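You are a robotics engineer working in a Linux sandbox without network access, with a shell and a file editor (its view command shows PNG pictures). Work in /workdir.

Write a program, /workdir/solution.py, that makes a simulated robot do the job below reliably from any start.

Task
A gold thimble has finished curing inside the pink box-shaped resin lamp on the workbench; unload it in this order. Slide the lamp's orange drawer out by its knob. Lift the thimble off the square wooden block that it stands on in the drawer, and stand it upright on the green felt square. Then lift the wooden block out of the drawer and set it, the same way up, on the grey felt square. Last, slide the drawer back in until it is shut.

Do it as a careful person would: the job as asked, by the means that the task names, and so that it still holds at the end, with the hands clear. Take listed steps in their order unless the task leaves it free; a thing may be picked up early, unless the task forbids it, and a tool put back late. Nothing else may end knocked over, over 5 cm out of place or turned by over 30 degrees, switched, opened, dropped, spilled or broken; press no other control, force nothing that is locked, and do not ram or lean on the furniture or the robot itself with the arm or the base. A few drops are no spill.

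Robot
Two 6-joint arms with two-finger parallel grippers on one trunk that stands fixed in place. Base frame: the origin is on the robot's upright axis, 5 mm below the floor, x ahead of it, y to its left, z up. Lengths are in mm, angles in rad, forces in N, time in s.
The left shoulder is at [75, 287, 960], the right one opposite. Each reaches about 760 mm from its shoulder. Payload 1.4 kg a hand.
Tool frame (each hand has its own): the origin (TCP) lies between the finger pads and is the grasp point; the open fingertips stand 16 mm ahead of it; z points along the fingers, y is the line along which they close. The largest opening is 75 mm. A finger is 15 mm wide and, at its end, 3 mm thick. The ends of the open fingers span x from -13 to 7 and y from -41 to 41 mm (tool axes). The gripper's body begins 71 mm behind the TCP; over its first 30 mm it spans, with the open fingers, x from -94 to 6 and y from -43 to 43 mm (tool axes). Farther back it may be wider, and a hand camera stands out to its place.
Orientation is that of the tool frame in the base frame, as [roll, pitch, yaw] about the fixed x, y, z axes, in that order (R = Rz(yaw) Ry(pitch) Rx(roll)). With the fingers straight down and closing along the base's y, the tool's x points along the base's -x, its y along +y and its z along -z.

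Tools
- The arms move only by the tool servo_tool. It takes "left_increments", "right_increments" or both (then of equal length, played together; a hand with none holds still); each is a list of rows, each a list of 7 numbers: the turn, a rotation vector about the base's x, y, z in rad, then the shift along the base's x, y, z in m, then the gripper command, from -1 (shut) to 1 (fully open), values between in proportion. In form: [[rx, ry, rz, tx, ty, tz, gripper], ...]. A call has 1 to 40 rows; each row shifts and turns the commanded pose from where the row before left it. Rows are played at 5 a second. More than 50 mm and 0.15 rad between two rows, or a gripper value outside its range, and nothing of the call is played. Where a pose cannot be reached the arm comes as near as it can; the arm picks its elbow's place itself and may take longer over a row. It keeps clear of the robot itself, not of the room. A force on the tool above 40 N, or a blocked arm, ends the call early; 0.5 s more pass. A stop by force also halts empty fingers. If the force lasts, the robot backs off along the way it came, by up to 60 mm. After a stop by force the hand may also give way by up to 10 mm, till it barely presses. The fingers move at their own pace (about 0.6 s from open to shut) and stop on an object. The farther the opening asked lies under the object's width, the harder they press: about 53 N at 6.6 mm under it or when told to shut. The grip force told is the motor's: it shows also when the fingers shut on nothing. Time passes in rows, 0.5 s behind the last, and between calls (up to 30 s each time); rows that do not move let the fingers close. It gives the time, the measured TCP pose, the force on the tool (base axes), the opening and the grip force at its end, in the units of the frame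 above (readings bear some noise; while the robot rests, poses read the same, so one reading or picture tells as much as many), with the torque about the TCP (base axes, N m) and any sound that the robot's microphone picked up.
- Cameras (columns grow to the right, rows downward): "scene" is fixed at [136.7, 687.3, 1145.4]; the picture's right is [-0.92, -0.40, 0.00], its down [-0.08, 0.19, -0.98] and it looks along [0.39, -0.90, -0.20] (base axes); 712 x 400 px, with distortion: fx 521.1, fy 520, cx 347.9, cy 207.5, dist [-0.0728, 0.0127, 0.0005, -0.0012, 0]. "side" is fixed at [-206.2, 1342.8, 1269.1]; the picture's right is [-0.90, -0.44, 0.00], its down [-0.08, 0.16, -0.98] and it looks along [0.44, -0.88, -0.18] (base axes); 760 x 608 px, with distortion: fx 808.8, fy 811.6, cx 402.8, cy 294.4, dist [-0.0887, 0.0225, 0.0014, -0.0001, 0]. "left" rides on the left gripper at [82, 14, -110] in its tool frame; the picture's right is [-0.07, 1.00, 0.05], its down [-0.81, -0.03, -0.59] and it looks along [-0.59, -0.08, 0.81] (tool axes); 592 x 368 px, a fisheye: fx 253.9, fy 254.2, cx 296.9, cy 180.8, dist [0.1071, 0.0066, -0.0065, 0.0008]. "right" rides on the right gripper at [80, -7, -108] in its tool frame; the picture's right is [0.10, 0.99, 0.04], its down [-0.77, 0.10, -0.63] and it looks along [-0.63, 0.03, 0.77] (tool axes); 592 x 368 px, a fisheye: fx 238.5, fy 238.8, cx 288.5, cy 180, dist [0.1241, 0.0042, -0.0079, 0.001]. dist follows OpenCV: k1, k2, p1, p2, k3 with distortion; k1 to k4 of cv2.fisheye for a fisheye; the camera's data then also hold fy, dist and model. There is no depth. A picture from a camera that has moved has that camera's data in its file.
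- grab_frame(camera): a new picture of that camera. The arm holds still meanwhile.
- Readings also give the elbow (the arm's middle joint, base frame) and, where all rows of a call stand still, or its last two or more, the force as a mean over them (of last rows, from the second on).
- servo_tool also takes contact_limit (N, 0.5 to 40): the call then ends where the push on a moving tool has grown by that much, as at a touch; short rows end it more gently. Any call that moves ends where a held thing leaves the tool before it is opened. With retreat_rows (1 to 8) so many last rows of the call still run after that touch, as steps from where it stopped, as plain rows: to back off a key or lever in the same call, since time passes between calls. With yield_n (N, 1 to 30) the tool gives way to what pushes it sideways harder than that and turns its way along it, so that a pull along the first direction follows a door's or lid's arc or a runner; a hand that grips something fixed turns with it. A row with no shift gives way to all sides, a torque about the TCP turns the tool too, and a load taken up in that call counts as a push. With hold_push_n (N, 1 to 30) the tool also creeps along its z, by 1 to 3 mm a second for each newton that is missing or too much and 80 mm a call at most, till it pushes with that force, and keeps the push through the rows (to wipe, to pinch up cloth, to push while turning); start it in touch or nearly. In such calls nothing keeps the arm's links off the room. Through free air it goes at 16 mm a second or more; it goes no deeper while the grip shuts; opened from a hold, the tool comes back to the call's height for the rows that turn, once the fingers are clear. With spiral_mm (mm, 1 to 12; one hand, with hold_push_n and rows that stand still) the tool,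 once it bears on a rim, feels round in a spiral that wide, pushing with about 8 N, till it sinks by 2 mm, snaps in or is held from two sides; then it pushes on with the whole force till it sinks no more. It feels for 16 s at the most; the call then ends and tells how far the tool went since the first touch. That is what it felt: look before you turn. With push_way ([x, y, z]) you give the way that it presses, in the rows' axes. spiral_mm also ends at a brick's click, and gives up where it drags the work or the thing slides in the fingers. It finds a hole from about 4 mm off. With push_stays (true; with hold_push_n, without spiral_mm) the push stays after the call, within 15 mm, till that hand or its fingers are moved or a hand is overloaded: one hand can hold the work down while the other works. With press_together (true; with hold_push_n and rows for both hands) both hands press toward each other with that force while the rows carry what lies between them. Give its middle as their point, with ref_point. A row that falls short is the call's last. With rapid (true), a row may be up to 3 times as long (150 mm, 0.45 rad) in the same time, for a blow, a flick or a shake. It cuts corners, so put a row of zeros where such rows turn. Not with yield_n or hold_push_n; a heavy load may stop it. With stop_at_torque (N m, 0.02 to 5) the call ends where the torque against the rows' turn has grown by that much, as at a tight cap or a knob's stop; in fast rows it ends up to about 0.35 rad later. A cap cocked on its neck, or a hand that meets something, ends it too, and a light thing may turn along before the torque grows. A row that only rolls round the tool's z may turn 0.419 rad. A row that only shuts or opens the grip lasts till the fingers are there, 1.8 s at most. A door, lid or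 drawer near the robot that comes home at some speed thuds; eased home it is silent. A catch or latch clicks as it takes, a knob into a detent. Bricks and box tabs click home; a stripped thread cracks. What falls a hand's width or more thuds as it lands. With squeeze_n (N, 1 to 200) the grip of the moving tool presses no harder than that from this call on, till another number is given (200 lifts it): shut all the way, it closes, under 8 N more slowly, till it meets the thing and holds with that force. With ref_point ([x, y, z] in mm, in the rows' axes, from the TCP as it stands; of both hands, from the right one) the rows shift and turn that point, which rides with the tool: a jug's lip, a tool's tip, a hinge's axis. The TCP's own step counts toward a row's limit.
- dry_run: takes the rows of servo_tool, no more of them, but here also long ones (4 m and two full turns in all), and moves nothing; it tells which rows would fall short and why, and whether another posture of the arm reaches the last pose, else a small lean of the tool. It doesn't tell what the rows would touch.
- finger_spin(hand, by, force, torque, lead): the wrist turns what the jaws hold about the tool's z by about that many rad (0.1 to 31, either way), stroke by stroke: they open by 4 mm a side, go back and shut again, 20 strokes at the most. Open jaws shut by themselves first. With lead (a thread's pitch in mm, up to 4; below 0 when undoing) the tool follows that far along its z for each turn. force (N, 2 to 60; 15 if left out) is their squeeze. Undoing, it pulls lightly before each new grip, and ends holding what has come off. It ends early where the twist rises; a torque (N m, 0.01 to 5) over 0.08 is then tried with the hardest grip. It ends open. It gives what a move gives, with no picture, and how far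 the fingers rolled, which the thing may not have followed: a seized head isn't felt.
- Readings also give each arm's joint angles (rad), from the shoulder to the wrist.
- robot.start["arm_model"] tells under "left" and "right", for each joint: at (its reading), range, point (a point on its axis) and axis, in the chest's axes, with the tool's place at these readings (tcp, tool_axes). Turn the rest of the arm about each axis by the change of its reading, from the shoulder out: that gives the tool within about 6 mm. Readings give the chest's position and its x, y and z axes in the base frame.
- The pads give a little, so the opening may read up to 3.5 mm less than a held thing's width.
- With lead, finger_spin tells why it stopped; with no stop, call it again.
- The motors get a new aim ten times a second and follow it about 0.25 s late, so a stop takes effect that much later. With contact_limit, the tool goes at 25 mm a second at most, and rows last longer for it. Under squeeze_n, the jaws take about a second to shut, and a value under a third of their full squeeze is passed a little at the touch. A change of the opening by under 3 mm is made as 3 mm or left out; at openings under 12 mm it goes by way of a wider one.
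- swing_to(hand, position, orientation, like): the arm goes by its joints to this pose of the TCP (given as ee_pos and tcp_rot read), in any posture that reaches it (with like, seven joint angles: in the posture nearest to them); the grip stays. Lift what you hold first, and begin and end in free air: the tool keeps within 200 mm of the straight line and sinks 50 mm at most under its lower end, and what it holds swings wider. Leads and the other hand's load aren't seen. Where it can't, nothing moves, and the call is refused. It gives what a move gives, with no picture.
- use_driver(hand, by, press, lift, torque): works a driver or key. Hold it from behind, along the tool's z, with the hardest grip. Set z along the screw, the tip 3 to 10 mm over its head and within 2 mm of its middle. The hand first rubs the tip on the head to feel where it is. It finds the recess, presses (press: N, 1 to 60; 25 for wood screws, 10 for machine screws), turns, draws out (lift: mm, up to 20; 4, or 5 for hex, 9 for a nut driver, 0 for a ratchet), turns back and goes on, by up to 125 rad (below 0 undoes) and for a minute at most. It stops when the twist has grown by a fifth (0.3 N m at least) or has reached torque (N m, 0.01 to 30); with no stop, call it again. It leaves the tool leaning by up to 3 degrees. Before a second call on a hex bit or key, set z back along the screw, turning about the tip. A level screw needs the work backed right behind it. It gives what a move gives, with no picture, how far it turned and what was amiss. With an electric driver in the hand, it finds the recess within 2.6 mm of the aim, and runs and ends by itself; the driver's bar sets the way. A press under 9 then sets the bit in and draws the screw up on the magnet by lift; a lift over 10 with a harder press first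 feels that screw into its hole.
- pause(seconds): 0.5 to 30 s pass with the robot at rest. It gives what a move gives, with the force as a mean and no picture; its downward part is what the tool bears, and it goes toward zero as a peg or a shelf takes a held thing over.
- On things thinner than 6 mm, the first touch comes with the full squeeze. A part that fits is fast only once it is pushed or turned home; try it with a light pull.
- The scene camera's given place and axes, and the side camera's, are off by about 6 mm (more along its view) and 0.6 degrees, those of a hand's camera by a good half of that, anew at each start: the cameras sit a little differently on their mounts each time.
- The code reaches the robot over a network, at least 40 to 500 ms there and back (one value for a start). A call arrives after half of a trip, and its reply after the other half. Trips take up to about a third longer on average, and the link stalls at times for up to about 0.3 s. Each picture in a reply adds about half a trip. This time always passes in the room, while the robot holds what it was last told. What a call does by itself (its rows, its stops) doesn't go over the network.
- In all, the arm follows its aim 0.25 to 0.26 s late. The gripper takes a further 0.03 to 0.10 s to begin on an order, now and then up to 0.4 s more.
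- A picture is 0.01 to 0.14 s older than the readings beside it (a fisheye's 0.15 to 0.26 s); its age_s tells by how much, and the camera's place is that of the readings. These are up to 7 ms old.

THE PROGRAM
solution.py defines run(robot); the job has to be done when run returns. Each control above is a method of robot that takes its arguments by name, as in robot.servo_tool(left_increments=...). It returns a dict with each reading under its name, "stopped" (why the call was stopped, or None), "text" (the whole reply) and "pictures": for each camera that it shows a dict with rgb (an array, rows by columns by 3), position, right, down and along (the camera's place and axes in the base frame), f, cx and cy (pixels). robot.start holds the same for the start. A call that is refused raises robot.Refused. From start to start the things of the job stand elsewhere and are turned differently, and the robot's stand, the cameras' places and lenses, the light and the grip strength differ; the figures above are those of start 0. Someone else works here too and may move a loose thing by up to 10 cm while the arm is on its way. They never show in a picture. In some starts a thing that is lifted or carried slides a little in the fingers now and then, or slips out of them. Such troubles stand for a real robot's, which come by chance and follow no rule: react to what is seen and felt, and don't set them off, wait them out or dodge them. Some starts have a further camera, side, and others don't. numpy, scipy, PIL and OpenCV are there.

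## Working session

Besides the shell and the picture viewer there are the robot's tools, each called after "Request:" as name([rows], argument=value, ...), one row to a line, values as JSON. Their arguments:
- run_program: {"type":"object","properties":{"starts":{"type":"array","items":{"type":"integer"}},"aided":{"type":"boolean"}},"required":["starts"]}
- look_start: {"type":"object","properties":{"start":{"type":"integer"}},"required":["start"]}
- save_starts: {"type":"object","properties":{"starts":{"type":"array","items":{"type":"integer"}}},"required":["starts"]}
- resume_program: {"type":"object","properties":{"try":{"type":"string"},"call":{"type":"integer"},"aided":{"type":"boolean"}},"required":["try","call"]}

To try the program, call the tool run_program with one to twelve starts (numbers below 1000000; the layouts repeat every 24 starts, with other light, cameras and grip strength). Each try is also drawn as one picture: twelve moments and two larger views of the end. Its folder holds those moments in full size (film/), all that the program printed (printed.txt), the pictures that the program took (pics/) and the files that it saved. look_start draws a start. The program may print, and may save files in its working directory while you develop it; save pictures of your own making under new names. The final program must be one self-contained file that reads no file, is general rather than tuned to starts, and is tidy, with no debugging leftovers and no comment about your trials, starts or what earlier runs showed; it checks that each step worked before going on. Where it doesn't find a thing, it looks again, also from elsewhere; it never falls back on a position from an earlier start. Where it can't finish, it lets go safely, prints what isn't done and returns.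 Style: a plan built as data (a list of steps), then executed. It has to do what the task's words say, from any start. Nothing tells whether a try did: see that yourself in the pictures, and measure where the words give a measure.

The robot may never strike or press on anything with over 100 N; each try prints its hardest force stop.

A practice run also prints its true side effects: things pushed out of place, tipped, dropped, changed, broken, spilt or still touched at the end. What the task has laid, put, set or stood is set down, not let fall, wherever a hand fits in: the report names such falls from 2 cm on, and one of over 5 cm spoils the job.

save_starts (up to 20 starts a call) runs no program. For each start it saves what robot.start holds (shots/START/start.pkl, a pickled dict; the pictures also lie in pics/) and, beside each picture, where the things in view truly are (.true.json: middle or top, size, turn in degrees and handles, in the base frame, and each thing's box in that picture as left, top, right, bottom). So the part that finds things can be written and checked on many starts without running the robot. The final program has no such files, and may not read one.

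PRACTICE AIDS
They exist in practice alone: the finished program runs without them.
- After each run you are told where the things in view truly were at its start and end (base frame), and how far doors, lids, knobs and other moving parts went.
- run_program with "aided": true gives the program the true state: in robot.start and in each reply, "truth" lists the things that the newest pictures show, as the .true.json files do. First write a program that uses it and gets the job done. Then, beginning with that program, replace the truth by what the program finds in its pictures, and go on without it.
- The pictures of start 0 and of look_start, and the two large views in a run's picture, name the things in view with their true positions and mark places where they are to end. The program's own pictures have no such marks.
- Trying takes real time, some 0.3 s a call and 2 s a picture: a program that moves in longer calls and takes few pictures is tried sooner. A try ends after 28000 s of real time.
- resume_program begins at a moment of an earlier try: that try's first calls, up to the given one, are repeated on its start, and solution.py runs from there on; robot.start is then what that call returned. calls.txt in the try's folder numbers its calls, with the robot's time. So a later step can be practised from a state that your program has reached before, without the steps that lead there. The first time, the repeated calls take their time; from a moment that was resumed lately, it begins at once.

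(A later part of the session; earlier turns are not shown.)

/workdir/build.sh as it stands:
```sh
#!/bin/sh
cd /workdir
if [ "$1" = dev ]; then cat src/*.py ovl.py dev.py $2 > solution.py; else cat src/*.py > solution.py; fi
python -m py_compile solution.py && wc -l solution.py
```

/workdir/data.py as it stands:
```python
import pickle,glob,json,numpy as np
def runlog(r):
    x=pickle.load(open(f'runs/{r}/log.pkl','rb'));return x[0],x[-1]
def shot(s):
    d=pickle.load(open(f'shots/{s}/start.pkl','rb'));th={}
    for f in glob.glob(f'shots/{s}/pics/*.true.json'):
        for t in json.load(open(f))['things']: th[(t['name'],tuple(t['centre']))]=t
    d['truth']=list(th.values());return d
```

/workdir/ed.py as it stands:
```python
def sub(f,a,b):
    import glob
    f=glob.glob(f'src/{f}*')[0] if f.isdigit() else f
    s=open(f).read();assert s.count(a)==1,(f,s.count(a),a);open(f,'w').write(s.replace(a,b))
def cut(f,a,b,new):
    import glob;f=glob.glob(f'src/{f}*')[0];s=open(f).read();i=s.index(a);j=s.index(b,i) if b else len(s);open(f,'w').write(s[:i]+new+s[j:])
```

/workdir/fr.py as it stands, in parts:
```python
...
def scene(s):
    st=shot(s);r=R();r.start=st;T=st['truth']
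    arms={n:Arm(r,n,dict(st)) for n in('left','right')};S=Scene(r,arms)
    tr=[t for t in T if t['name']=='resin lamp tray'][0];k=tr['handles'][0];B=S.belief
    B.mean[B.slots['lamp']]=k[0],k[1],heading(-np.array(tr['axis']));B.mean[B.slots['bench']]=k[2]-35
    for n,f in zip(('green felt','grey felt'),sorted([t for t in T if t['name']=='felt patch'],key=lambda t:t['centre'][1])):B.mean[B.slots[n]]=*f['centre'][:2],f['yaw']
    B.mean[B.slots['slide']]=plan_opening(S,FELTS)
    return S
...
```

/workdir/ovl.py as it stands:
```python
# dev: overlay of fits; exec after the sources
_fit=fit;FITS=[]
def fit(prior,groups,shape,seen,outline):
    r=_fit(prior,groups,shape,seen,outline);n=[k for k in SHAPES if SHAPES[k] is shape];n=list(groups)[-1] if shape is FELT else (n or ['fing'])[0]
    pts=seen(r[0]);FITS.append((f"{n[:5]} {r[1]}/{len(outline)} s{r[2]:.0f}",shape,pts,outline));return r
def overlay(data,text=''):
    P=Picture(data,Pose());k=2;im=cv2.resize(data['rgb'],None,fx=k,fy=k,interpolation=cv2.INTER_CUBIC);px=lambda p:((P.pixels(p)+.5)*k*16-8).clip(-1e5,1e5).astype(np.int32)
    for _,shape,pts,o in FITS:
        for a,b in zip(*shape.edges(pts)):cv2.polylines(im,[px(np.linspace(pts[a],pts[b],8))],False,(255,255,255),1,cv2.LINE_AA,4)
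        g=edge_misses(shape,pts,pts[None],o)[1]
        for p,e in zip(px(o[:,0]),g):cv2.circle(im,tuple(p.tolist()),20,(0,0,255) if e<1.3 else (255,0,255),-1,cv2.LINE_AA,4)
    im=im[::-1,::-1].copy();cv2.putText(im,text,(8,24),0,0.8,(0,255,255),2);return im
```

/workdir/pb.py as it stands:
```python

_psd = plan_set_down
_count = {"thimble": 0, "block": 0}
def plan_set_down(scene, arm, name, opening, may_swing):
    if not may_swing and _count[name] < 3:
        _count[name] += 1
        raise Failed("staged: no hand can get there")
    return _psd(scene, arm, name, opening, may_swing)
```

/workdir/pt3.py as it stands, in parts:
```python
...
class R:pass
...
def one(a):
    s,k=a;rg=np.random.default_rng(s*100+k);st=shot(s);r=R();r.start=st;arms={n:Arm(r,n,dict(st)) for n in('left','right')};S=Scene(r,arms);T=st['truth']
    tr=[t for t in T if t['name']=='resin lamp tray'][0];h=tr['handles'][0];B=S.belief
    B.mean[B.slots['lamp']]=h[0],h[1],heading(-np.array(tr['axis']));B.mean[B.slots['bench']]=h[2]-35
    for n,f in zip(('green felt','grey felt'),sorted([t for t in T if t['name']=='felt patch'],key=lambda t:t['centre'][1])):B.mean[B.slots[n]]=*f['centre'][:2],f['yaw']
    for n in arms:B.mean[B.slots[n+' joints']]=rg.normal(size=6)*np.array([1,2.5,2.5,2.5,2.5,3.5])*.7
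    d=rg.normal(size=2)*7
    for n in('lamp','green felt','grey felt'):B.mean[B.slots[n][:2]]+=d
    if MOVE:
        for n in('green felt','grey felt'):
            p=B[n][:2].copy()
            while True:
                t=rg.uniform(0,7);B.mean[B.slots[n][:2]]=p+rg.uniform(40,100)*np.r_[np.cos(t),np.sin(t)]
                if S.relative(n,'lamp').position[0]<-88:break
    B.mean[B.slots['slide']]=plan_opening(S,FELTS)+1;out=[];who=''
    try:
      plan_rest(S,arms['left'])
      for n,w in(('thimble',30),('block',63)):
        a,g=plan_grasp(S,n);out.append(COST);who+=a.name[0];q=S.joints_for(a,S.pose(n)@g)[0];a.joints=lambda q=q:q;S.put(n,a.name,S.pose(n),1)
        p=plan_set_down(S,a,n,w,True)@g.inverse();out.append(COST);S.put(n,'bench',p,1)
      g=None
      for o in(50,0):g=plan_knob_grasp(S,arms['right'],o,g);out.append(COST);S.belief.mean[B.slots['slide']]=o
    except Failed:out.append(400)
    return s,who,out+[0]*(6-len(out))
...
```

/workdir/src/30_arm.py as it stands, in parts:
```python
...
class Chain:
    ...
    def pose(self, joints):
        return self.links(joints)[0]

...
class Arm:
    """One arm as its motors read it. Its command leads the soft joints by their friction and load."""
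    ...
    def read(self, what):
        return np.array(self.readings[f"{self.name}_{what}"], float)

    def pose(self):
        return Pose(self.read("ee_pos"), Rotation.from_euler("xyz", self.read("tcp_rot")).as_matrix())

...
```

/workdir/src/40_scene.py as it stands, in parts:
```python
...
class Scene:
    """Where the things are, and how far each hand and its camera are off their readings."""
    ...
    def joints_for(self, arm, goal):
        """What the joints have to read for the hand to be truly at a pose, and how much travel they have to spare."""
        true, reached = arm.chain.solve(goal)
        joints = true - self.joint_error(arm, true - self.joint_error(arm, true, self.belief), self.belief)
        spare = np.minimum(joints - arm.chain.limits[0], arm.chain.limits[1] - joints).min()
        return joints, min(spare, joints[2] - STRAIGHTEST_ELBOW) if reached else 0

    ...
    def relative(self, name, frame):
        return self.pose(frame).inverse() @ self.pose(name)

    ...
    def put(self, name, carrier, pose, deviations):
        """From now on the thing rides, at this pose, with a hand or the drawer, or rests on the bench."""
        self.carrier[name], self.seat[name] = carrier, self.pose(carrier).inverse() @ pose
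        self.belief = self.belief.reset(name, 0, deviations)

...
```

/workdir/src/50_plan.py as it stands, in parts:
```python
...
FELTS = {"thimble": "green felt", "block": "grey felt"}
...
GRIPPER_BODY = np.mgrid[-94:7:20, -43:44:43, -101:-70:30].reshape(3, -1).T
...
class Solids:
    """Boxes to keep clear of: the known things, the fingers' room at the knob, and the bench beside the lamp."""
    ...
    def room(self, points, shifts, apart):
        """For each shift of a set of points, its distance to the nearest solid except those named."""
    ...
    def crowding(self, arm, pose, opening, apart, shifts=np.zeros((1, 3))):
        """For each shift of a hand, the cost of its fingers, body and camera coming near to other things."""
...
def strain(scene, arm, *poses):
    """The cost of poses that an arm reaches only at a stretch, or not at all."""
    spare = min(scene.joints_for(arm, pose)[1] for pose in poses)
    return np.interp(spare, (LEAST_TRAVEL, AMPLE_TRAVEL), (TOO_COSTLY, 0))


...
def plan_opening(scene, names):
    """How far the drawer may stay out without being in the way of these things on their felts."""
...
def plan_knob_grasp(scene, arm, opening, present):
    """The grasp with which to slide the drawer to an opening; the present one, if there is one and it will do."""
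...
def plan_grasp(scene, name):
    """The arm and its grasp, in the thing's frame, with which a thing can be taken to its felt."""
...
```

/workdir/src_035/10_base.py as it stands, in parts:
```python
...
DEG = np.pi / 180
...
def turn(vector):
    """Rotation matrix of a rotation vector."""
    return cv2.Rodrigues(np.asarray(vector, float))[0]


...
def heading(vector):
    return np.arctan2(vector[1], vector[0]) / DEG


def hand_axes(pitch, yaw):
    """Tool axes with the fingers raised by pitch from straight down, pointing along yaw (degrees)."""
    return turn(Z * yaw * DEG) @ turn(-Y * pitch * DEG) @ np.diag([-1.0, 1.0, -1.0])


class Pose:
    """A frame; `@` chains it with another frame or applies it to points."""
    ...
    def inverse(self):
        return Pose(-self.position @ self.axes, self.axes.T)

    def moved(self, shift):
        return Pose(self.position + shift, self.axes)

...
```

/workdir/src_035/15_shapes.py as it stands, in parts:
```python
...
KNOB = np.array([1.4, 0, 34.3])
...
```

```bash
cd /workdir && rm -rf src_040 && cp -r src src_040 && python - <<'EOF'
from ed import sub, cut
cut('50','FINGER_END =','GRIPPER_BODY =','''FINGER_BACK = [(-7, 2.6, 15.5), (-40, 11, -22), (-94, 24, -55)]    # its outer edge, from the tip to the root
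FINGER_SKIN = np.vstack([np.mgrid[x:6:7j, 0:y:3j, z:z:1j].reshape(3, -1).T
                         for ends in zip(FINGER_BACK, FINGER_BACK[1:]) for x, y, z in np.linspace(*ends, 7)])
''')
EOF
cat > pt5.py <<'EOF'
exec(open('pt3.py').read().split('def one')[0])
def py(h):return '%2.0f/%3.0f'%(np.arccos(-h.axes[2,2])/DEG,heading(h.axes[:,2]))
for s in range(24):
    st=shot(s);r=R();r.start=st;arms={n:Arm(r,n,dict(st)) for n in('left','right')};S=Scene(r,arms);T=st['truth']
    tr=[t for t in T if t['name']=='resin lamp tray'][0];h=tr['handles'][0];B=S.belief
    B.mean[B.slots['lamp']]=h[0],h[1],heading(-np.array(tr['axis']));B.mean[B.slots['bench']]=h[2]-35
    for n,f in zip(('green felt','grey felt'),sorted([t for t in T if t['name']=='felt patch'],key=lambda t:t['centre'][1])):B.mean[B.slots[n]]=*f['centre'][:2],f['yaw']
    o=[];g=plan_knob_grasp(S,arms['right'],100,None);o.append('K %s %3d'%(py(g),COST))
    B.mean[B.slots['slide']]=plan_opening(S,FELTS)+1
    for n,w in(('thimble',30),('block',63)):
        a,g=plan_grasp(S,n);o.append('%s %s %3d'%(a.name[0],py(S.relative(n,'lamp')@g),COST));q=S.joints_for(a,S.pose(n)@g)[0];a.joints=lambda q=q:q;S.put(n,a.name,S.pose(n),1)
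        p=plan_set_down(S,a,n,w,True)@g.inverse();o.append('%3d'%COST);S.put(n,'bench',p,1)
    g=None
    for x in(50,0):g=plan_knob_grasp(S,arms['right'],x,g);o.append('K %s %3d'%(py(g),COST));S.belief.mean[B.slots['slide']]=x
    print('%2d'%s,*o)
EOF
python pt5.py src_040 > /tmp/a.txt & python pt5.py src > /tmp/b.txt; wait; paste -d'|' /tmp/a.txt /tmp/b.txt
```

```text
 0 K 56/ 30   0 r 51/ 31  37   5 l 48/ -0  42   0 K 56/ 30   0 K 56/ 30 -15| 0 K 55/ 22   5 r 51/ 31  37   5 l 48/ -0  42   0 K 56/ 30   0 K 55/ 22   5
 1 K 56/ 30   0 r 39/ 26  23   0 l 39/  0  29   0 K 56/ 30   0 K 56/ 30 -15| 1 K 55/ 22   5 r 39/ 26  23   0 l 39/  0  29   0 K 56/ 30   0 K 55/ 22   5
 2 K 56/ 30   0 r 36/ 26  16   0 r 36/  0  30  11 K 56/ 30   0 K 56/ 30 -15| 2 K 55/ 22   5 r 36/ 26  16   0 r 36/  0  30  11 K 56/ 30   0 K 55/ 22   5
 3 K 56/ 30   0 r 39/ 24  21   0 r 42/ -0  37   0 K 56/ 30   0 K 56/ 30 -15| 3 K 55/ 22   5 r 39/ 24  21   0 r 42/ -0  37   0 K 56/ 30   0 K 55/ 22   5
 4 K 56/ 30   0 r 36/ 27  19   0 r 36/ -0  31  12 K 56/ 30   0 K 56/ 30 -15| 4 K 55/ 22   5 r 36/ 27  19   0 r 36/ -0  31  12 K 56/ 30   0 K 55/ 22   5
 5 K 63/ 32  12 r 57/ 27  43  10 l 42/  0  32   0 K 61/ 27  11 K 61/ 27  -7| 5 K 61/ 27  22 r 57/ 27  43  10 l 42/  0  32   0 K 61/ 27  11 K 61/ 27  -4
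 6 K 56/ 30   0 r 48/ 28  31   0 l 42/ -0  35   0 K 56/ 30   0 K 56/ 30 -15| 6 K 55/ 22   5 r 48/ 28  31   0 l 42/ -0  35   0 K 56/ 30   0 K 55/ 22   5
 7 K 56/ 30   0 r 51/ 31  35   5 l 45/  0  34   0 K 56/ 30   0 K 56/ 30 -15| 7 K 55/ 22   5 r 51/ 31  35   5 l 45/  0  34   0 K 56/ 30   0 K 55/ 22   5
 8 K 56/ 30   0 r 48/ 23  34   0 l 51/ -0  41   4 K 56/ 30   0 K 56/ 30 -15| 8 K 55/ 22   5 r 48/ 23  34   0 l 51/ -0  41   4 K 56/ 30   0 K 55/ 22   5
 9 K 56/ 30   0 r 42/ 26  32   4 r 45/  0  39   0 K 52/ 16  12 K 52/ 16  -2| 9 K 55/ 22   5 r 42/ 26  32   4 r 45/  0  39   0 K 52/ 16  10 K 52/ 16   1
10 K 63/ 32  16 l 42/-27  35   0 l 45/  0  35   0 K 61/ 27  11 K 61/ 27  -7|10 K 61/ 27  22 l 42/-27  35   0 l 45/  0  35   0 K 61/ 27  11 K 61/ 27  -4
11 K 65/ 29   9 r 60/ 22  50  15 l 54/ -0  58   5 K 65/ 29   9 K 65/ 29 -14|11 K 65/ 29   9 r 60/ 22  50  15 l 54/ -0  62   5 K 65/ 29   9 K 65/ 29 -14
12 K 56/ 30   0 r 51/ 22  40   5 r 51/ -0  91  13 K 56/ 30   0 K 56/ 30 -15|12 K 55/ 22   5 r 51/ 22  40   5 r 51/ -0  91  13 K 56/ 30   0 K 55/ 22   5
13 K 56/ 30   0 r 42/ 33  24   0 l 36/  0  24   0 K 56/ 30   0 K 56/ 30 -15|13 K 55/ 22   5 r 42/ 33  24   0 l 36/  0  24   0 K 56/ 30   0 K 55/ 22   5
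14 K 56/ 30   0 r 51/ 25  36   5 l 54/ -6  81   5 K 56/ 30   0 K 56/ 30 -15|14 K 55/ 22   5 r 51/ 25  36   5 l 54/ -6  91   5 K 56/ 30   0 K 55/ 22   5
15 K 56/ 30   0 r 42/ 27  26   0 r 45/ -0  39   0 K 56/ 30   0 K 56/ 30 -15|15 K 55/ 22   5 r 42/ 27  26   0 r 45/ -0  39   0 K 56/ 30   0 K 55/ 22   5
16 K 56/ 30   0 r 48/ 24  39  12 l 51/  0  42   0 K 52/ 16  15 K 52/ 16  -2|16 K 55/ 22   5 r 48/ 24  39  12 l 51/  0  42   0 K 52/ 16  12 K 52/ 16   1
17 K 56/ 30   0 r 36/ 31  25   8 r 36/ -0  34   0 K 50/ 51  32 K 50/ 27  21|17 K 55/ 22   5 r 36/ 31  25   7 r 36/ -0  34   0 K 50/ 51  32 K 50/ 19  29
18 K 56/ 30   0 r 45/ 32  32   0 l 45/ -0  35   0 K 56/ 30   0 K 56/ 30 -15|18 K 55/ 22   5 r 45/ 32  32   0 l 45/ -0  35   0 K 56/ 30   0 K 55/ 22   5
19 K 56/ 30   0 l 51/-32  44  31 l 51/ -6  68   5 K 56/ 30   0 K 56/ 30  -4|19 K 55/ 22   5 l 51/-32  44  32 l 51/ -6  62   5 K 56/ 30   0 K 54/ 24  38
20 K 56/ 30   0 r 36/ 26  17   0 r 36/ -0  28   0 K 56/ 30   0 K 56/ 30 -15|20 K 55/ 22   5 r 36/ 26  17   0 r 36/ -0  28   0 K 56/ 30   0 K 55/ 22   5
21 K 56/ 30   0 r 48/ 29  31   0 r 51/ -0  46  27 K 56/ 30   0 K 56/ 30 -15|21 K 55/ 22   5 r 48/ 29  31   0 r 51/ -0  46  27 K 56/ 30   0 K 55/ 22   5
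22 K 58/ 27   3 r 54/ 27  43  10 l 45/  0  36   0 K 58/ 27   3 K 58/ 27 -15|22 K 58/ 27   8 r 54/ 27  43  10 l 45/  0  36   0 K 58/ 27   3 K 58/ 27  -9
23 K 56/ 30   0 r 48/ 29  33   0 l 45/  0  34   0 K 56/ 30   0 K 56/ 30 -15|23 K 55/ 22   5 r 48/ 29  33   0 l 45/  0  34   0 K 56/ 30   0 K 55/ 22   5
```

```bash
cd /workdir && cat > pt6.py <<'EOF'
exec(open('pt3.py').read().split('def one')[0])
for s in (0,7,22,5):
    st=shot(s);r=R();r.start=st;arms={n:Arm(r,n,dict(st)) for n in('left','right')};S=Scene(r,arms);T=st['truth']
    tr=[t for t in T if t['name']=='resin lamp tray'][0];h=tr['handles'][0];B=S.belief
    B.mean[B.slots['lamp']]=h[0],h[1],heading(-np.array(tr['axis']));B.mean[B.slots['bench']]=h[2]-35
    So=Solids(S);a=arms['right'];print(s,a.camera_place.round());z=np.zeros((1,3));ap=['drawer','block','thimble']
    for roll in(28,36,46):
      for pitch in(43,46,49,52,55):
        axes=turn(X*roll*DEG)@hand_axes(pitch,0);p=S.pose('lamp')@Pose(KNOB-6*axes[:,2]+X*6,axes);o=[]
        for op in(21,40):
            f=FINGER_SKIN+Y*op/2;o.append(So.room(p@np.vstack([f,f*(1,-1,1)]),z,ap+['bench'])[0])
        cam=p@[a.camera_place]
        o+=[So.room(p@GRIPPER_BODY,z,ap)[0]-7,cam[0,2]-So.bench-29]
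        print(' ',roll,pitch,np.round(o,1),'crowd %.0f'%So.crowding(a,p,40,ap)[0],'strain %.0f'%strain(S,a,p.moved(X*4))) if s in(0,22) else None
EOF
python pt6.py src
```

```text
0 [  80.   -7. -108.]
  28 43 [ 0.2 -1.1 17.4 27.5] crowd 99 strain 400
  28 46 [ 3.2  3.1 21.3 21.2] crowd 17 strain 0
  28 49 [ 5.8  5.8 25.6 14.8] crowd 0 strain 0
  28 52 [ 5.8  5.8 30.1  8.4] crowd 0 strain 0
  28 55 [ 5.8  5.8 34.2  2. ] crowd 32 strain 0
  36 43 [-1.9 -3.9 11.1 24.6] crowd 195 strain 0
  36 46 [ 0.8  0.8 16.2 18.8] crowd 55 strain 0
  36 49 [ 5.5  4.3 20.  12.9] crowd 6 strain 0
  36 52 [ 5.8  5.8 23.8  7.1] crowd 0 strain 0
  36 55 [ 5.8  5.8 28.1  1.2] crowd 47 strain 0
  46 43 [-3.9 -3.9 12.  20.3] crowd 195 strain 0
  46 46 [-1.5 -0.8 12.2 15.4] crowd 93 strain 0
  46 49 [ 3.7  3.7 12.4 10.3] crowd 10 strain 0
  46 52 [ 5.8  5.8 12.4  5.3] crowd 1 strain 0
  46 55 [ 5.8  5.8 12.3  0.3] crowd 66 strain 0
7 [  85.   -9. -110.]
22 [  84.   -6. -105.]
  28 43 [ 0.2 -1.1 17.4 23.7] crowd 99 strain 400
  28 46 [ 3.2  3.1 21.3 17.4] crowd 17 strain 400
  28 49 [ 5.8  5.8 25.6 11. ] crowd 0 strain 400
  28 52 [ 5.8  5.8 30.1  4.5] crowd 4 strain 0
  28 55 [ 5.8  5.8 34.2 -1.9] crowd 124 strain 0
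  36 43 [-1.9 -3.9 11.1 21.2] crowd 195 strain 400
  36 46 [ 0.8  0.8 16.2 15.4] crowd 55 strain 347
  36 49 [ 5.5  4.3 20.   9.5] crowd 6 strain 0
  36 52 [ 5.8  5.8 23.8  3.7] crowd 11 strain 0
  36 55 [ 5.8  5.8 28.1 -2.2] crowd 136 strain 0
  46 43 [-3.9 -3.9 12.  17.7] crowd 195 strain 0
  46 46 [-1.5 -0.8 12.2 12.7] crowd 93 strain 0
  46 49 [ 3.7  3.7 12.4  7.6] crowd 10 strain 0
  46 52 [ 5.8  5.8 12.4  2.6] crowd 23 strain 0
  46 55 [ 5.8  5.8 12.3 -2.5] crowd 144 strain 0
5 [  87.  -11. -110.]
```

```bash
cd /workdir && python - <<'EOF'
from ed import sub, cut
sub('50','abs(pitch - 46) + abs(roll - 36) / 3','abs(pitch - 49) + abs(roll - 36) / 3')
sub('50','min(scene.slide, opening) - 6','min(scene.slide, opening) - 3')
EOF
python pt5.py src > /tmp/b.txt; paste -d'|' <(cut -c1-15,50- /tmp/a.txt) <(cut -c1-15,50- /tmp/b.txt)
```

```text
 0 K 56/ 30   0 K 56/ 30   0 K 56/ 30 -15| 0 K 58/ 27   0 K 58/ 27   0 K 58/ 27 -15
 1 K 56/ 30   0 K 56/ 30   0 K 56/ 30 -15| 1 K 58/ 27   0 K 58/ 27   0 K 58/ 27 -15
 2 K 56/ 30   0 K 56/ 30   0 K 56/ 30 -15| 2 K 58/ 27   0 K 58/ 27   0 K 58/ 27 -15
 3 K 56/ 30   0 K 56/ 30   0 K 56/ 30 -15| 3 K 58/ 27   0 K 58/ 27   0 K 58/ 27 -15
 4 K 56/ 30   0 K 56/ 30   0 K 56/ 30 -15| 4 K 58/ 27   0 K 58/ 27   0 K 58/ 27 -15
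 5 K 63/ 32  12 K 61/ 27  11 K 61/ 27  -7| 5 K 63/ 32   9 K 63/ 32   9 K 63/ 32  -8
 6 K 56/ 30   0 K 56/ 30   0 K 56/ 30 -15| 6 K 58/ 27   0 K 58/ 27   0 K 58/ 27 -15
 7 K 56/ 30   0 K 56/ 30   0 K 56/ 30 -15| 7 K 58/ 27   0 K 58/ 27   0 K 58/ 27 -15
 8 K 56/ 30   0 K 56/ 30   0 K 56/ 30 -15| 8 K 58/ 27   0 K 58/ 27   0 K 58/ 27 -15
 9 K 56/ 30   0 K 52/ 16  12 K 52/ 16  -2| 9 K 58/ 27   0 K 55/ 14  11 K 55/ 14 -15
10 K 63/ 32  16 K 61/ 27  11 K 61/ 27  -7|10 K 63/ 32  13 K 63/ 32  13 K 63/ 32  -5
11 K 65/ 29   9 K 65/ 29   9 K 65/ 29 -14|11 K 65/ 29   6 K 65/ 29   6 K 65/ 29 -14
12 K 56/ 30   0 K 56/ 30   0 K 56/ 30 -15|12 K 58/ 27   0 K 58/ 27   0 K 58/ 27 -15
13 K 56/ 30   0 K 56/ 30   0 K 56/ 30 -15|13 K 58/ 27   0 K 58/ 27   0 K 58/ 27 -15
14 K 56/ 30   0 K 56/ 30   0 K 56/ 30 -15|14 K 58/ 27   0 K 58/ 27   0 K 58/ 27 -15
15 K 56/ 30   0 K 56/ 30   0 K 56/ 30 -15|15 K 58/ 27   0 K 58/ 27   0 K 58/ 27 -15
16 K 56/ 30   0 K 52/ 16  15 K 52/ 16  -2|16 K 58/ 27   0 K 55/ 14  14 K 55/ 14 -15
17 K 56/ 30   0 K 50/ 51  32 K 50/ 27  21|17 K 58/ 27   0 K 50/ 51  35 K 55/ 14  14
18 K 56/ 30   0 K 56/ 30   0 K 56/ 30 -15|18 K 58/ 27   0 K 58/ 27   0 K 58/ 27 -15
19 K 56/ 30   0 K 56/ 30   0 K 56/ 30  -4|19 K 58/ 27   0 K 58/ 27   0 K 58/ 27   9
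20 K 56/ 30   0 K 56/ 30   0 K 56/ 30 -15|20 K 58/ 27   0 K 58/ 27   0 K 58/ 27 -15
21 K 56/ 30   0 K 56/ 30   0 K 56/ 30 -15|21 K 58/ 27   0 K 58/ 27   0 K 58/ 27 -15
22 K 58/ 27   3 K 58/ 27   3 K 58/ 27 -15|22 K 58/ 27   0 K 58/ 27   0 K 58/ 27 -15
23 K 56/ 30   0 K 56/ 30   0 K 56/ 30 -15|23 K 58/ 27   0 K 58/ 27   0 K 58/ 27 -15
```

```bash
cd /workdir && ./build.sh && awk 'length>120' solution.py; python -m pyflakes solution.py 2>&1 | head; md5sum solution.py; rm -rf src_041; cp -r src src_041
sed -n '/^def plan_grasp/,/^def plan_set_down/p' solution.py
```

```text
1467 solution.py
python3.13: No module named pyflakes
7e4c6c6a82ff100fbefc93f2dd07cfcc  solution.py
def plan_grasp(scene, name):
    """The arm and its grasp, in the thing's frame, with which a thing can be taken to its felt."""
    thing, target, solids = scene.pose(name), scene.pose(FELTS[name]).position, Solids(scene)
    apart = [name] + ["block"] * bool(thing.position[2] > scene.pose("block").position[2] + 20)

    def weigh(arm, grasp):
        crowded = solids.crowding(arm, grasp, GRIPS[name]["opening"], apart)[0]
        return crowded + strain(scene, arm, grasp, grasp.moved(Z * 40)), (arm, thing.inverse() @ grasp)

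    def remoteness(arm):
        distance = np.linalg.norm(target - arm.shoulder)
        above = fingertips_at(target + Z * 30, hand_axes(52, bearing(arm, target)))
        return distance / 20 + max(0, distance - EASY_REACH) + strain(scene, arm, above)

    arms = {arm: remoteness(arm) for arm in scene.arms.values()}
    return cheapest([(cost + arms[arm], arm, grasp) for arm in arms
                     for cost, grasp in holds(name, thing, bearing(arm, thing.position))], weigh)


def plan_set_down(scene, arm, name, opening, may_swing):
```

Request:
run_program(starts=[4822,4814,4811,4805,4810,4819,4817,4809,4816,4812,4821,4800])

```text
start 4822: the program ran to its end; ended at 225 s after 148 calls; force stops 0; side effects: none; picture: runs/041_start4822/film.png
truly, at the start (base frame, mm): resin lamp tray middle [728.0, 61.0, 878.0], slid to 0.0 (shut 0.0, open 105.0); felt patch middle [546.0, -152.0, 862.0], turned 11.0 degrees; felt patch middle [487.0, 158.0, 862.0], turned -77.0 degrees; felt flower middle [431.0, 264.0, 862.0], turned -87.0 degrees; resin pendant middle [443.0, 58.0, 863.0], turned -65.0 degrees; resin pendant middle [465.0, -8.0, 863.0], turned -57.0 degrees; wooden tag middle [433.0, 394.0, 862.0], turned -62.0 degrees; chipboard tag middle [493.0, -359.0, 861.0], turned -107.0 degrees; tape cassette middle [558.0, -297.0, 867.0], turned -139.0 degrees; glue gun dock power switch middle [649.0, 245.0, 884.0], turned to -10.0 degrees (shut -10.0, open 10.0); glue gun trigger middle [697.0, 279.0, 959.0], slid to -0.0 (shut 0.0, open 9.0); glue gun dock middle [692.0, 279.0, 879.0], turned -86.0 degrees
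truly, at the end (base frame, mm): resin lamp tray middle [728.0, 61.0, 878.0], slid to 0.0 (shut 0.0, open 105.0); thimble middle [542.0, -156.0, 876.0], turned -100.0 degrees; felt patch middle [546.0, -152.0, 862.0], turned 11.0 degrees; printing block middle [488.0, 157.0, 877.0], turned -107.0 degrees; felt patch middle [487.0, 158.0, 862.0], turned -77.0 degrees; felt flower middle [431.0, 264.0, 862.0], turned -87.0 degrees; wooden tag middle [433.0, 394.0, 862.0], turned -62.0 degrees; chipboard tag middle [493.0, -359.0, 861.0], turned -107.0 degrees; tape cassette middle [558.0, -297.0, 867.0], turned -139.0 degrees; resin pendant middle [443.0, 58.0, 863.0], turned -65.0 degrees; resin pendant middle [465.0, -8.0, 863.0], turned -57.0 degrees; glue gun dock power switch middle [649.0, 245.0, 884.0], turned to -10.0 degrees (shut -10.0, open 10.0); glue gun trigger middle [697.0, 279.0, 959.0], slid to -0.0 (shut 0.0, open 9.0); rubber stamp middle [617.0, -398.0, 894.0], turned -103.0 degrees; glue gun middle [722.0, 281.0, 948.0], turned -86.0 degrees; glue gun dock middle [692.0, 279.0, 879.0], turned -86.0 degrees
truly, parts that move: resin lamp tray slides from 0 (shut) to 105 (open) mm: 0 at the start, 0 to 104.7 on the way, 0 at the end; glue gun dock power switch turns from -10 (shut) to 10 (open) degrees: -10 at the start, -10 to -10 on the way, -10 at the end; glue gun trigger slides from 0 (shut) to 9 (open) mm: -0 at the start, -0 to -0 on the way, -0 at the end; resin lamp start key slides from 0 (shut) to 3 (open) mm: -0 at the start, -0 to -0 on the way, -0 at the end; embosser crank turns from 0 (shut) to 1080 (open) degrees: 0 at the start, 0 to 0 on the way, 0 at the end; label printer print key slides from 0 (shut) to 3 (open) mm: -0 at the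 start, -0 to -0 on the way, -0 at the end; label printer text key slides from 0 (shut) to 3 (open) mm: -0 at the start, -0 to -0 on the way, -0 at the end; label printer lid turns from 0 (shut) to 100 (open) degrees: -0 at the start, -0 to -0 on the way, -0 at the end
Done: find the lamp and the felts
Done: slide the drawer out
Done: stand the thimble on the green felt
Done: set the block on the grey felt
Done: see that the block does not overhang its felt
Done: slide the drawer shut
Done: see that the thimble still stands on its felt
Done: see that the block is still on its felt
Done: see that the block is the same way up

start 4814: the program ran to its end; ended at 188 s after 145 calls; force stops 0; side effects: none; picture: runs/041_start4814/film.png
truly, at the start (base frame, mm): resin lamp tray middle [739.0, -8.0, 889.0], slid to 0.0 (shut 0.0, open 105.0); thimble middle [745.0, -8.0, 918.0], turned -88.0 degrees; felt patch middle [471.0, -156.0, 873.0], turned -6.0 degrees; printing block middle [745.0, -8.0, 895.0], turned -88.0 degrees; felt patch middle [540.0, 220.0, 873.0], turned -69.0 degrees; felt flower middle [460.0, 197.0, 872.0], turned -86.0 degrees; resin pendant middle [466.0, -63.0, 873.0], turned -120.0 degrees; resin pendant middle [456.0, 0.0, 873.0], turned -147.0 degrees; wooden tag middle [476.0, 323.0, 872.0], turned -42.0 degrees; glue gun dock power switch middle [668.0, 180.0, 894.0], turned to -10.0 degrees (shut -10.0, open 10.0); tape cassette middle [550.0, -316.0, 878.0], turned -87.0 degrees; glue gun trigger middle [718.0, 212.0, 969.0], slid to -0.0 (shut 0.0, open 9.0); chipboard tag middle [477.0, -440.0, 871.0], turned -94.0 degrees; glue gun dock middle [713.0, 211.0, 890.0], turned -88.0 degrees
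truly, at the end (base frame, mm): resin lamp tray middle [740.0, -6.0, 889.0], slid to 0.0 (shut 0.0, open 105.0); thimble middle [468.0, -157.0, 887.0], turned -92.0 degrees; felt patch middle [471.0, -156.0, 873.0], turned -6.0 degrees; printing block middle [542.0, 220.0, 887.0], turned -99.0 degrees; felt patch middle [540.0, 220.0, 873.0], turned -69.0 degrees; felt flower middle [460.0, 197.0, 872.0], turned -86.0 degrees; wooden tag middle [476.0, 323.0, 872.0], turned -42.0 degrees; tape cassette middle [550.0, -316.0, 878.0], turned -87.0 degrees; resin pendant middle [466.0, -63.0, 873.0], turned -120.0 degrees; chipboard tag middle [477.0, -440.0, 871.0], turned -94.0 degrees; resin pendant middle [456.0, 0.0, 873.0], turned -147.0 degrees; rubber stamp middle [571.0, -434.0, 905.0], turned -141.0 degrees; glue gun dock power switch middle [668.0, 180.0, 894.0], turned to -10.0 degrees (shut -10.0, open 10.0); glue gun trigger middle [718.0, 212.0, 969.0], slid to -0.0 (shut 0.0, open 9.0); label printer print key middle [714.0, -264.0, 921.0], slid to -0.0 (shut 0.0, open 3.0); glue gun dock middle [713.0, 211.0, 890.0], turned -88.0 degrees
truly, parts that move: resin lamp tray slides from 0 (shut) to 105 (open) mm: 0 at the start, 0 to 102.5 on the way, 0 at the end; glue gun dock power switch turns from -10 (shut) to 10 (open) degrees: -10 at the start, -10 to -10 on the way, -10 at the end; glue gun trigger slides from 0 (shut) to 9 (open) mm: -0 at the start, -0 to -0 on the way, -0 at the end; embosser crank turns from 0 (shut) to 1080 (open) degrees: 0 at the start, 0 to 0 on the way, 0 at the end; label printer text key slides from 0 (shut) to 3 (open) mm: -0 at the start, -0 to -0 on the way, -0 at the end; label printer print key slides from 0 (shut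) to 3 (open) mm: -0 at the start, -0 to -0 on the way, -0 at the end; resin lamp start key slides from 0 (shut) to 3 (open) mm: -0 at the start, -0 to -0 on the way, -0 at the end; embosser roller turns from 0 (shut) to 360 (open) degrees: 0 at the start, 0 to 0 on the way, 0 at the end
Done: find the lamp and the felts
Done: slide the drawer out
Done: stand the thimble on the green felt
Done: set the block on the grey felt
Done: see that the block does not overhang its felt
Done: slide the drawer shut
Done: see that the thimble still stands on its felt
Done: see that the block is still on its felt
Done: see that the block is the same way up

start 4811: the program ran to its end; ended at 244 s after 142 calls; force stops 0; side effects: none; picture: runs/041_start4811/film.png
truly, at the start (base frame, mm): resin lamp tray middle [753.0, 48.0, 888.0], slid to 0.0 (shut 0.0, open 105.0); thimble middle [758.0, 48.0, 917.0], turned -83.0 degrees; felt patch middle [583.0, -201.0, 872.0], turned 24.0 degrees; printing block middle [758.0, 48.0, 894.0], turned -83.0 degrees; felt patch middle [534.0, 200.0, 872.0], turned 73.0 degrees; felt flower middle [447.0, 221.0, 872.0], turned -85.0 degrees; resin pendant middle [481.0, -36.0, 873.0], turned -34.0 degrees; resin pendant middle [482.0, 41.0, 873.0], turned -125.0 degrees; wooden tag middle [428.0, 348.0, 872.0], turned -107.0 degrees
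truly, at the end (base frame, mm): resin lamp tray middle [752.0, 48.0, 888.0], slid to 0.0 (shut 0.0, open 105.0); thimble middle [582.0, -201.0, 886.0], turned -102.0 degrees; felt patch middle [583.0, -201.0, 872.0], turned 24.0 degrees; printing block middle [537.0, 200.0, 887.0], turned -100.0 degrees; felt patch middle [534.0, 200.0, 872.0], turned 73.0 degrees; felt flower middle [447.0, 221.0, 872.0], turned -85.0 degrees; wooden tag middle [428.0, 348.0, 872.0], turned -107.0 degrees; resin pendant middle [481.0, -36.0, 873.0], turned -34.0 degrees; resin pendant middle [482.0, 41.0, 873.0], turned -125.0 degrees; chipboard tag middle [568.0, -426.0, 871.0], turned -58.0 degrees; tape cassette middle [643.0, -332.0, 877.0], turned -129.0 degrees; glue gun dock power switch middle [665.0, 229.0, 894.0], turned to -10.0 degrees (shut -10.0, open 10.0); glue gun trigger middle [712.0, 264.0, 969.0], slid to -0.0 (shut 0.0, open 9.0); glue gun dock middle [707.0, 264.0, 889.0], turned -83.0 degrees; glue gun middle [737.0, 267.0, 958.0], turned -83.0 degrees; label printer print key middle [749.0, -209.0, 921.0], slid to -0.0 (shut 0.0, open 3.0)
truly, parts that move: resin lamp tray slides from 0 (shut) to 105 (open) mm: 0 at the start, 0 to 103.8 on the way, 0 at the end; glue gun dock power switch turns from -10 (shut) to 10 (open) degrees: -10 at the start, -10 to -10 on the way, -10 at the end; glue gun trigger slides from 0 (shut) to 9 (open) mm: -0 at the start, -0 to -0 on the way, -0 at the end; embosser crank turns from 0 (shut) to 1080 (open) degrees: 0 at the start, 0 to 0 on the way, 0 at the end; label printer print key slides from 0 (shut) to 3 (open) mm: -0 at the start, -0 to -0 on the way, -0 at the end; resin lamp start key slides from 0 (shut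) to 3 (open) mm: -0 at the start, -0 to -0 on the way, -0 at the end; label printer text key slides from 0 (shut) to 3 (open) mm: -0 at the start, -0 to -0 on the way, -0 at the end; embosser roller turns from 0 (shut) to 360 (open) degrees: 0 at the start, 0 to 0 on the way, 0 at the end
Done: find the lamp and the felts
Done: slide the drawer out
Done: stand the thimble on the green felt
Done: set the block on the grey felt
Done: see that the block does not overhang its felt
Done: slide the drawer shut
Done: see that the thimble still stands on its felt
Done: see that the block is still on its felt
Done: see that the block is the same way up

start 4805: the program ran to its end; ended at 285 s after 156 calls; force stops 0; side effects: none; picture: runs/041_start4805/film.png
truly, at the start (base frame, mm): resin lamp tray middle [728.0, 92.0, 873.0], slid to 0.0 (shut 0.0, open 105.0); thimble middle [733.0, 92.0, 903.0], turned -83.0 degrees; felt patch middle [485.0, -178.0, 857.0], turned 113.0 degrees; printing block middle [733.0, 92.0, 879.0], turned -83.0 degrees; felt patch middle [466.0, 180.0, 857.0], turned -18.0 degrees; resin pendant middle [440.0, 86.0, 858.0], turned -65.0 degrees; felt flower middle [444.0, 279.0, 857.0], turned -80.0 degrees; resin pendant middle [464.0, 25.0, 858.0], turned -98.0 degrees; wooden tag middle [402.0, 387.0, 857.0], turned -29.0 degrees; tape cassette middle [563.0, -256.0, 862.0], turned -30.0 degrees; chipboard tag middle [487.0, -355.0, 856.0], turned -84.0 degrees; glue gun dock power switch middle [642.0, 273.0, 879.0], turned to -10.0 degrees (shut -10.0, open 10.0); glue gun trigger middle [689.0, 309.0, 954.0], slid to -0.0 (shut 0.0, open 9.0); glue gun dock middle [684.0, 308.0, 874.0], turned -83.0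 degrees
truly, at the end (base frame, mm): resin lamp tray middle [728.0, 93.0, 873.0], slid to 0.0 (shut 0.0, open 105.0); thimble middle [485.0, -180.0, 871.0], turned -101.0 degrees; felt patch middle [486.0, -178.0, 857.0], turned 113.0 degrees; printing block middle [464.0, 181.0, 872.0], turned -107.0 degrees; felt patch middle [466.0, 180.0, 857.0], turned -18.0 degrees; felt flower middle [444.0, 279.0, 857.0], turned -80.0 degrees; wooden tag middle [402.0, 387.0, 857.0], turned -29.0 degrees; resin pendant middle [440.0, 86.0, 858.0], turned -65.0 degrees; chipboard tag middle [487.0, -355.0, 856.0], turned -84.0 degrees; tape cassette middle [563.0, -256.0, 862.0], turned -30.0 degrees; resin pendant middle [464.0, 25.0, 858.0], turned -98.0 degrees; glue gun dock power switch middle [642.0, 273.0, 879.0], turned to -10.0 degrees (shut -10.0, open 10.0); rubber stamp middle [629.0, -330.0, 889.0], turned -90.0 degrees; glue gun trigger middle [689.0, 309.0, 954.0], slid to -0.0 (shut 0.0, open 9.0); glue gun middle [713.0, 311.0, 943.0], turned -83.0 degrees; glue gun dock middle [684.0, 308.0, 874.0], turned -83.0 degrees
truly, parts that move: resin lamp tray slides from 0 (shut) to 105 (open) mm: 0 at the start, 0 to 101.7 on the way, 0 at the end; glue gun dock power switch turns from -10 (shut) to 10 (open) degrees: -10 at the start, -10 to -10 on the way, -10 at the end; glue gun trigger slides from 0 (shut) to 9 (open) mm: -0 at the start, -0 to -0 on the way, -0 at the end; resin lamp start key slides from 0 (shut) to 3 (open) mm: -0 at the start, -0 to -0 on the way, -0 at the end; label printer text key slides from 0 (shut) to 3 (open) mm: -0 at the start, -0 to -0 on the way, -0 at the end; label printer print key slides from 0 (shut) to 3 (open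) mm: -0 at the start, -0 to -0 on the way, -0 at the end; embosser crank turns from 0 (shut) to 1080 (open) degrees: 0 at the start, 0 to 0 on the way, 0 at the end
Done: find the lamp and the felts
Done: slide the drawer out
Done: stand the thimble on the green felt
Done: set the block on the grey felt
Done: see that the block does not overhang its felt
Done: slide the drawer shut
Done: see that the thimble still stands on its felt
Done: see that the block is still on its felt
Done: see that the block is the same way up

start 4810: the program ran to its end; ended at 194 s after 141 calls; force stops 0; side effects: none; picture: runs/041_start4810/film.png
truly, at the start (base frame, mm): resin lamp tray middle [733.0, 90.0, 880.0], slid to 0.0 (shut 0.0, open 105.0); thimble middle [738.0, 91.0, 910.0], turned -84.0 degrees; felt patch middle [500.0, -93.0, 864.0], turned 39.0 degrees; printing block middle [738.0, 91.0, 886.0], turned -84.0 degrees; felt patch middle [526.0, 288.0, 864.0], turned 74.0 degrees; resin pendant middle [450.0, 85.0, 864.0], turned -122.0 degrees; felt flower middle [428.0, 268.0, 863.0], turned -83.0 degrees; resin pendant middle [455.0, 9.0, 864.0], turned -90.0 degrees; wooden tag middle [440.0, 435.0, 863.0], turned -121.0 degrees; glue gun dock power switch middle [647.0, 271.0, 885.0], turned to -10.0 degrees (shut -10.0, open 10.0); chipboard tag middle [507.0, -360.0, 862.0], turned -79.0 degrees; glue gun trigger middle [694.0, 307.0, 960.0], slid to -0.0 (shut 0.0, open 9.0); tape cassette middle [636.0, -257.0, 869.0], turned -129.0 degrees; glue gun dock middle [689.0, 306.0, 881.0], turned -84.0 degrees
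truly, at the end (base frame, mm): resin lamp tray middle [734.0, 91.0, 880.0], slid to 0.0 (shut 0.0, open 105.0); thimble middle [504.0, -96.0, 878.0], turned -104.0 degrees; felt patch middle [500.0, -93.0, 864.0], turned 39.0 degrees; printing block middle [531.0, 290.0, 878.0], turned -91.0 degrees; felt patch middle [526.0, 288.0, 864.0], turned 74.0 degrees; felt flower middle [428.0, 268.0, 863.0], turned -83.0 degrees; resin pendant middle [450.0, 85.0, 864.0], turned -122.0 degrees; chipboard tag middle [507.0, -360.0, 862.0], turned -79.0 degrees; wooden tag middle [440.0, 435.0, 863.0], turned -121.0 degrees; resin pendant middle [455.0, 9.0, 864.0], turned -90.0 degrees; rubber stamp middle [603.0, -362.0, 896.0], turned -111.0 degrees; glue gun dock power switch middle [647.0, 271.0, 885.0], turned to -10.0 degrees (shut -10.0, open 10.0); tape cassette middle [636.0, -257.0, 869.0], turned -129.0 degrees; glue gun trigger middle [694.0, 307.0, 960.0], slid to -0.0 (shut 0.0, open 9.0); glue gun middle [718.0, 310.0, 950.0], turned -84.0 degrees; glue gun dock middle [689.0, 306.0, 881.0], turned -84.0 degrees
truly, parts that move: resin lamp tray slides from 0 (shut) to 105 (open) mm: 0 at the start, 0 to 100.6 on the way, 0 at the end; glue gun dock power switch turns from -10 (shut) to 10 (open) degrees: -10 at the start, -10 to -10 on the way, -10 at the end; glue gun trigger slides from 0 (shut) to 9 (open) mm: -0 at the start, -0 to -0 on the way, -0 at the end; resin lamp start key slides from 0 (shut) to 3 (open) mm: -0 at the start, -0 to -0 on the way, -0 at the end; label printer text key slides from 0 (shut) to 3 (open) mm: -0 at the start, -0 to -0 on the way, -0 at the end; label printer print key slides from 0 (shut) to 3 (open) mm: -0 at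 the start, -0 to -0 on the way, -0 at the end
Done: find the lamp and the felts
Done: slide the drawer out
Done: stand the thimble on the green felt
Done: set the block on the grey felt
Done: see that the block does not overhang its felt
Done: slide the drawer shut
Done: see that the thimble still stands on its felt
Done: see that the block is still on its felt
Done: see that the block is the same way up

start 4819: the program ran to its end; ended at 249 s after 163 calls; force stops 0; side effects: none; picture: runs/041_start4819/film.png
truly, at the start (base frame, mm): resin lamp tray middle [731.0, 35.0, 886.0], slid to 0.0 (shut 0.0, open 105.0); felt patch middle [574.0, 8.0, 870.0], turned -10.0 degrees; felt patch middle [521.0, 218.0, 870.0], turned -96.0 degrees; felt flower middle [428.0, 210.0, 869.0], turned -82.0 degrees; resin pendant middle [477.0, -32.0, 870.0], turned -84.0 degrees; resin pendant middle [467.0, 29.0, 870.0], turned -132.0 degrees; wooden tag middle [411.0, 374.0, 869.0], turned -107.0 degrees; tape cassette middle [567.0, -362.0, 875.0], turned -48.0 degrees; glue gun dock power switch middle [645.0, 216.0, 891.0], turned to -10.0 degrees (shut -10.0, open 10.0)
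truly, at the end (base frame, mm): resin lamp tray middle [731.0, 35.0, 886.0], slid to 0.0 (shut 0.0, open 105.0); thimble middle [549.0, 7.0, 883.0], turned -62.0 degrees; felt patch middle [574.0, 8.0, 870.0], turned -10.0 degrees; printing block middle [523.0, 221.0, 884.0], turned -98.0 degrees; felt patch middle [521.0, 218.0, 870.0], turned -96.0 degrees; felt flower middle [428.0, 210.0, 869.0], turned -82.0 degrees; wooden tag middle [411.0, 374.0, 869.0], turned -107.0 degrees; resin pendant middle [477.0, -32.0, 870.0], turned -84.0 degrees; tape cassette middle [567.0, -362.0, 875.0], turned -48.0 degrees; resin pendant middle [467.0, 29.0, 870.0], turned -132.0 degrees; glue gun dock power switch middle [645.0, 216.0, 891.0], turned to -10.0 degrees (shut -10.0, open 10.0); chipboard tag middle [531.0, -441.0, 868.0], turned -75.0 degrees; glue gun trigger middle [692.0, 252.0, 966.0], slid to -0.0 (shut 0.0, open 9.0); glue gun middle [717.0, 255.0, 956.0], turned -83.0 degrees; glue gun dock middle [687.0, 251.0, 887.0], turned -83.0 degrees; rubber stamp middle [621.0, -443.0, 902.0], turned -89.0 degrees
truly, parts that move: resin lamp tray slides from 0 (shut) to 105 (open) mm: 0 at the start, 0 to 103.2 on the way, 0 at the end; glue gun dock power switch turns from -10 (shut) to 10 (open) degrees: -10 at the start, -10 to -10 on the way, -10 at the end; glue gun trigger slides from 0 (shut) to 9 (open) mm: -0 at the start, -0 to -0 on the way, -0 at the end; embosser crank turns from 0 (shut) to 1080 (open) degrees: 0 at the start, 0 to 0 on the way, 0 at the end; embosser roller turns from 0 (shut) to 360 (open) degrees: 0 at the start, 0 to 0 on the way, 0 at the end; resin lamp start key slides from 0 (shut) to 3 (open) mm: -0 at the start, -0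 to -0 on the way, -0 at the end; label printer print key slides from 0 (shut) to 3 (open) mm: -0 at the start, -0 to -0 on the way, -0 at the end; label printer text key slides from 0 (shut) to 3 (open) mm: -0 at the start, -0 to -0 on the way, -0 at the end
Done: find the lamp and the felts
Done: slide the drawer out
Done: stand the thimble on the green felt
Done: set the block on the grey felt
Done: see that the block does not overhang its felt
Done: slide the drawer shut
Done: see that the thimble still stands on its felt
Done: see that the block is still on its felt
Done: see that the block is the same way up

start 4817: the program ran to its end; ended at 272 s after 155 calls; force stops 0; side effects: none; picture: runs/041_start4817/film.png
truly, at the start (base frame, mm): resin lamp tray middle [680.0, -50.0, 874.0], slid to 0.0 (shut 0.0, open 105.0); thimble middle [686.0, -51.0, 904.0], turned -95.0 degrees; felt patch middle [492.0, -56.0, 858.0], turned -86.0 degrees; printing block middle [686.0, -51.0, 880.0], turned -95.0 degrees; felt patch middle [483.0, 98.0, 858.0], turned -48.0 degrees; resin pendant middle [405.0, -63.0, 859.0], turned -95.0 degrees; resin pendant middle [399.0, 3.0, 859.0], turned -126.0 degrees; felt flower middle [432.0, 199.0, 858.0], turned -93.0 degrees; tape cassette middle [428.0, -341.0, 863.0], turned -88.0 degrees; wooden tag middle [467.0, 322.0, 858.0], turned -37.0 degrees; chipboard tag middle [402.0, -415.0, 857.0], turned -92.0 degrees; glue gun dock power switch middle [631.0, 144.0, 880.0], turned to -10.0 degrees (shut -10.0, open 10.0); label printer text key middle [630.0, -232.0, 907.0], slid to -0.0 (shut 0.0, open 3.0); resin lamp start key middle [671.0, -100.0, 947.0], slid to -0.0 (shut 0.0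, open 3.0); label printer print key middle [624.0, -302.0, 907.0], slid to -0.0 (shut 0.0, open 3.0); rubber stamp middle [541.0, -405.0, 890.0], turned -153.0 degrees
truly, at the end (base frame, mm): resin lamp tray middle [680.0, -49.0, 874.0], slid to 0.0 (shut 0.0, open 105.0); thimble middle [490.0, -59.0, 872.0], turned -104.0 degrees; felt patch middle [492.0, -56.0, 858.0], turned -86.0 degrees; printing block middle [484.0, 97.0, 873.0], turned -47.0 degrees; felt patch middle [483.0, 98.0, 858.0], turned -48.0 degrees; felt flower middle [432.0, 199.0, 858.0], turned -93.0 degrees; tape cassette middle [428.0, -341.0, 863.0], turned -88.0 degrees; wooden tag middle [467.0, 322.0, 858.0], turned -37.0 degrees; resin pendant middle [405.0, -63.0, 859.0], turned -95.0 degrees; chipboard tag middle [402.0, -415.0, 857.0], turned -92.0 degrees; label printer text key middle [630.0, -232.0, 907.0], slid to -0.0 (shut 0.0, open 3.0); rubber stamp middle [541.0, -405.0, 890.0], turned -153.0 degrees; label printer print key middle [624.0, -302.0, 907.0], slid to -0.0 (shut 0.0, open 3.0); resin pendant middle [399.0, 3.0, 859.0], turned -126.0 degrees; glue gun dock power switch middle [631.0, 144.0, 880.0], turned to -10.0 degrees (shut -10.0, open 10.0); glue gun trigger middle [684.0, 170.0, 955.0], slid to -0.0 (shut 0.0, open 9.0)
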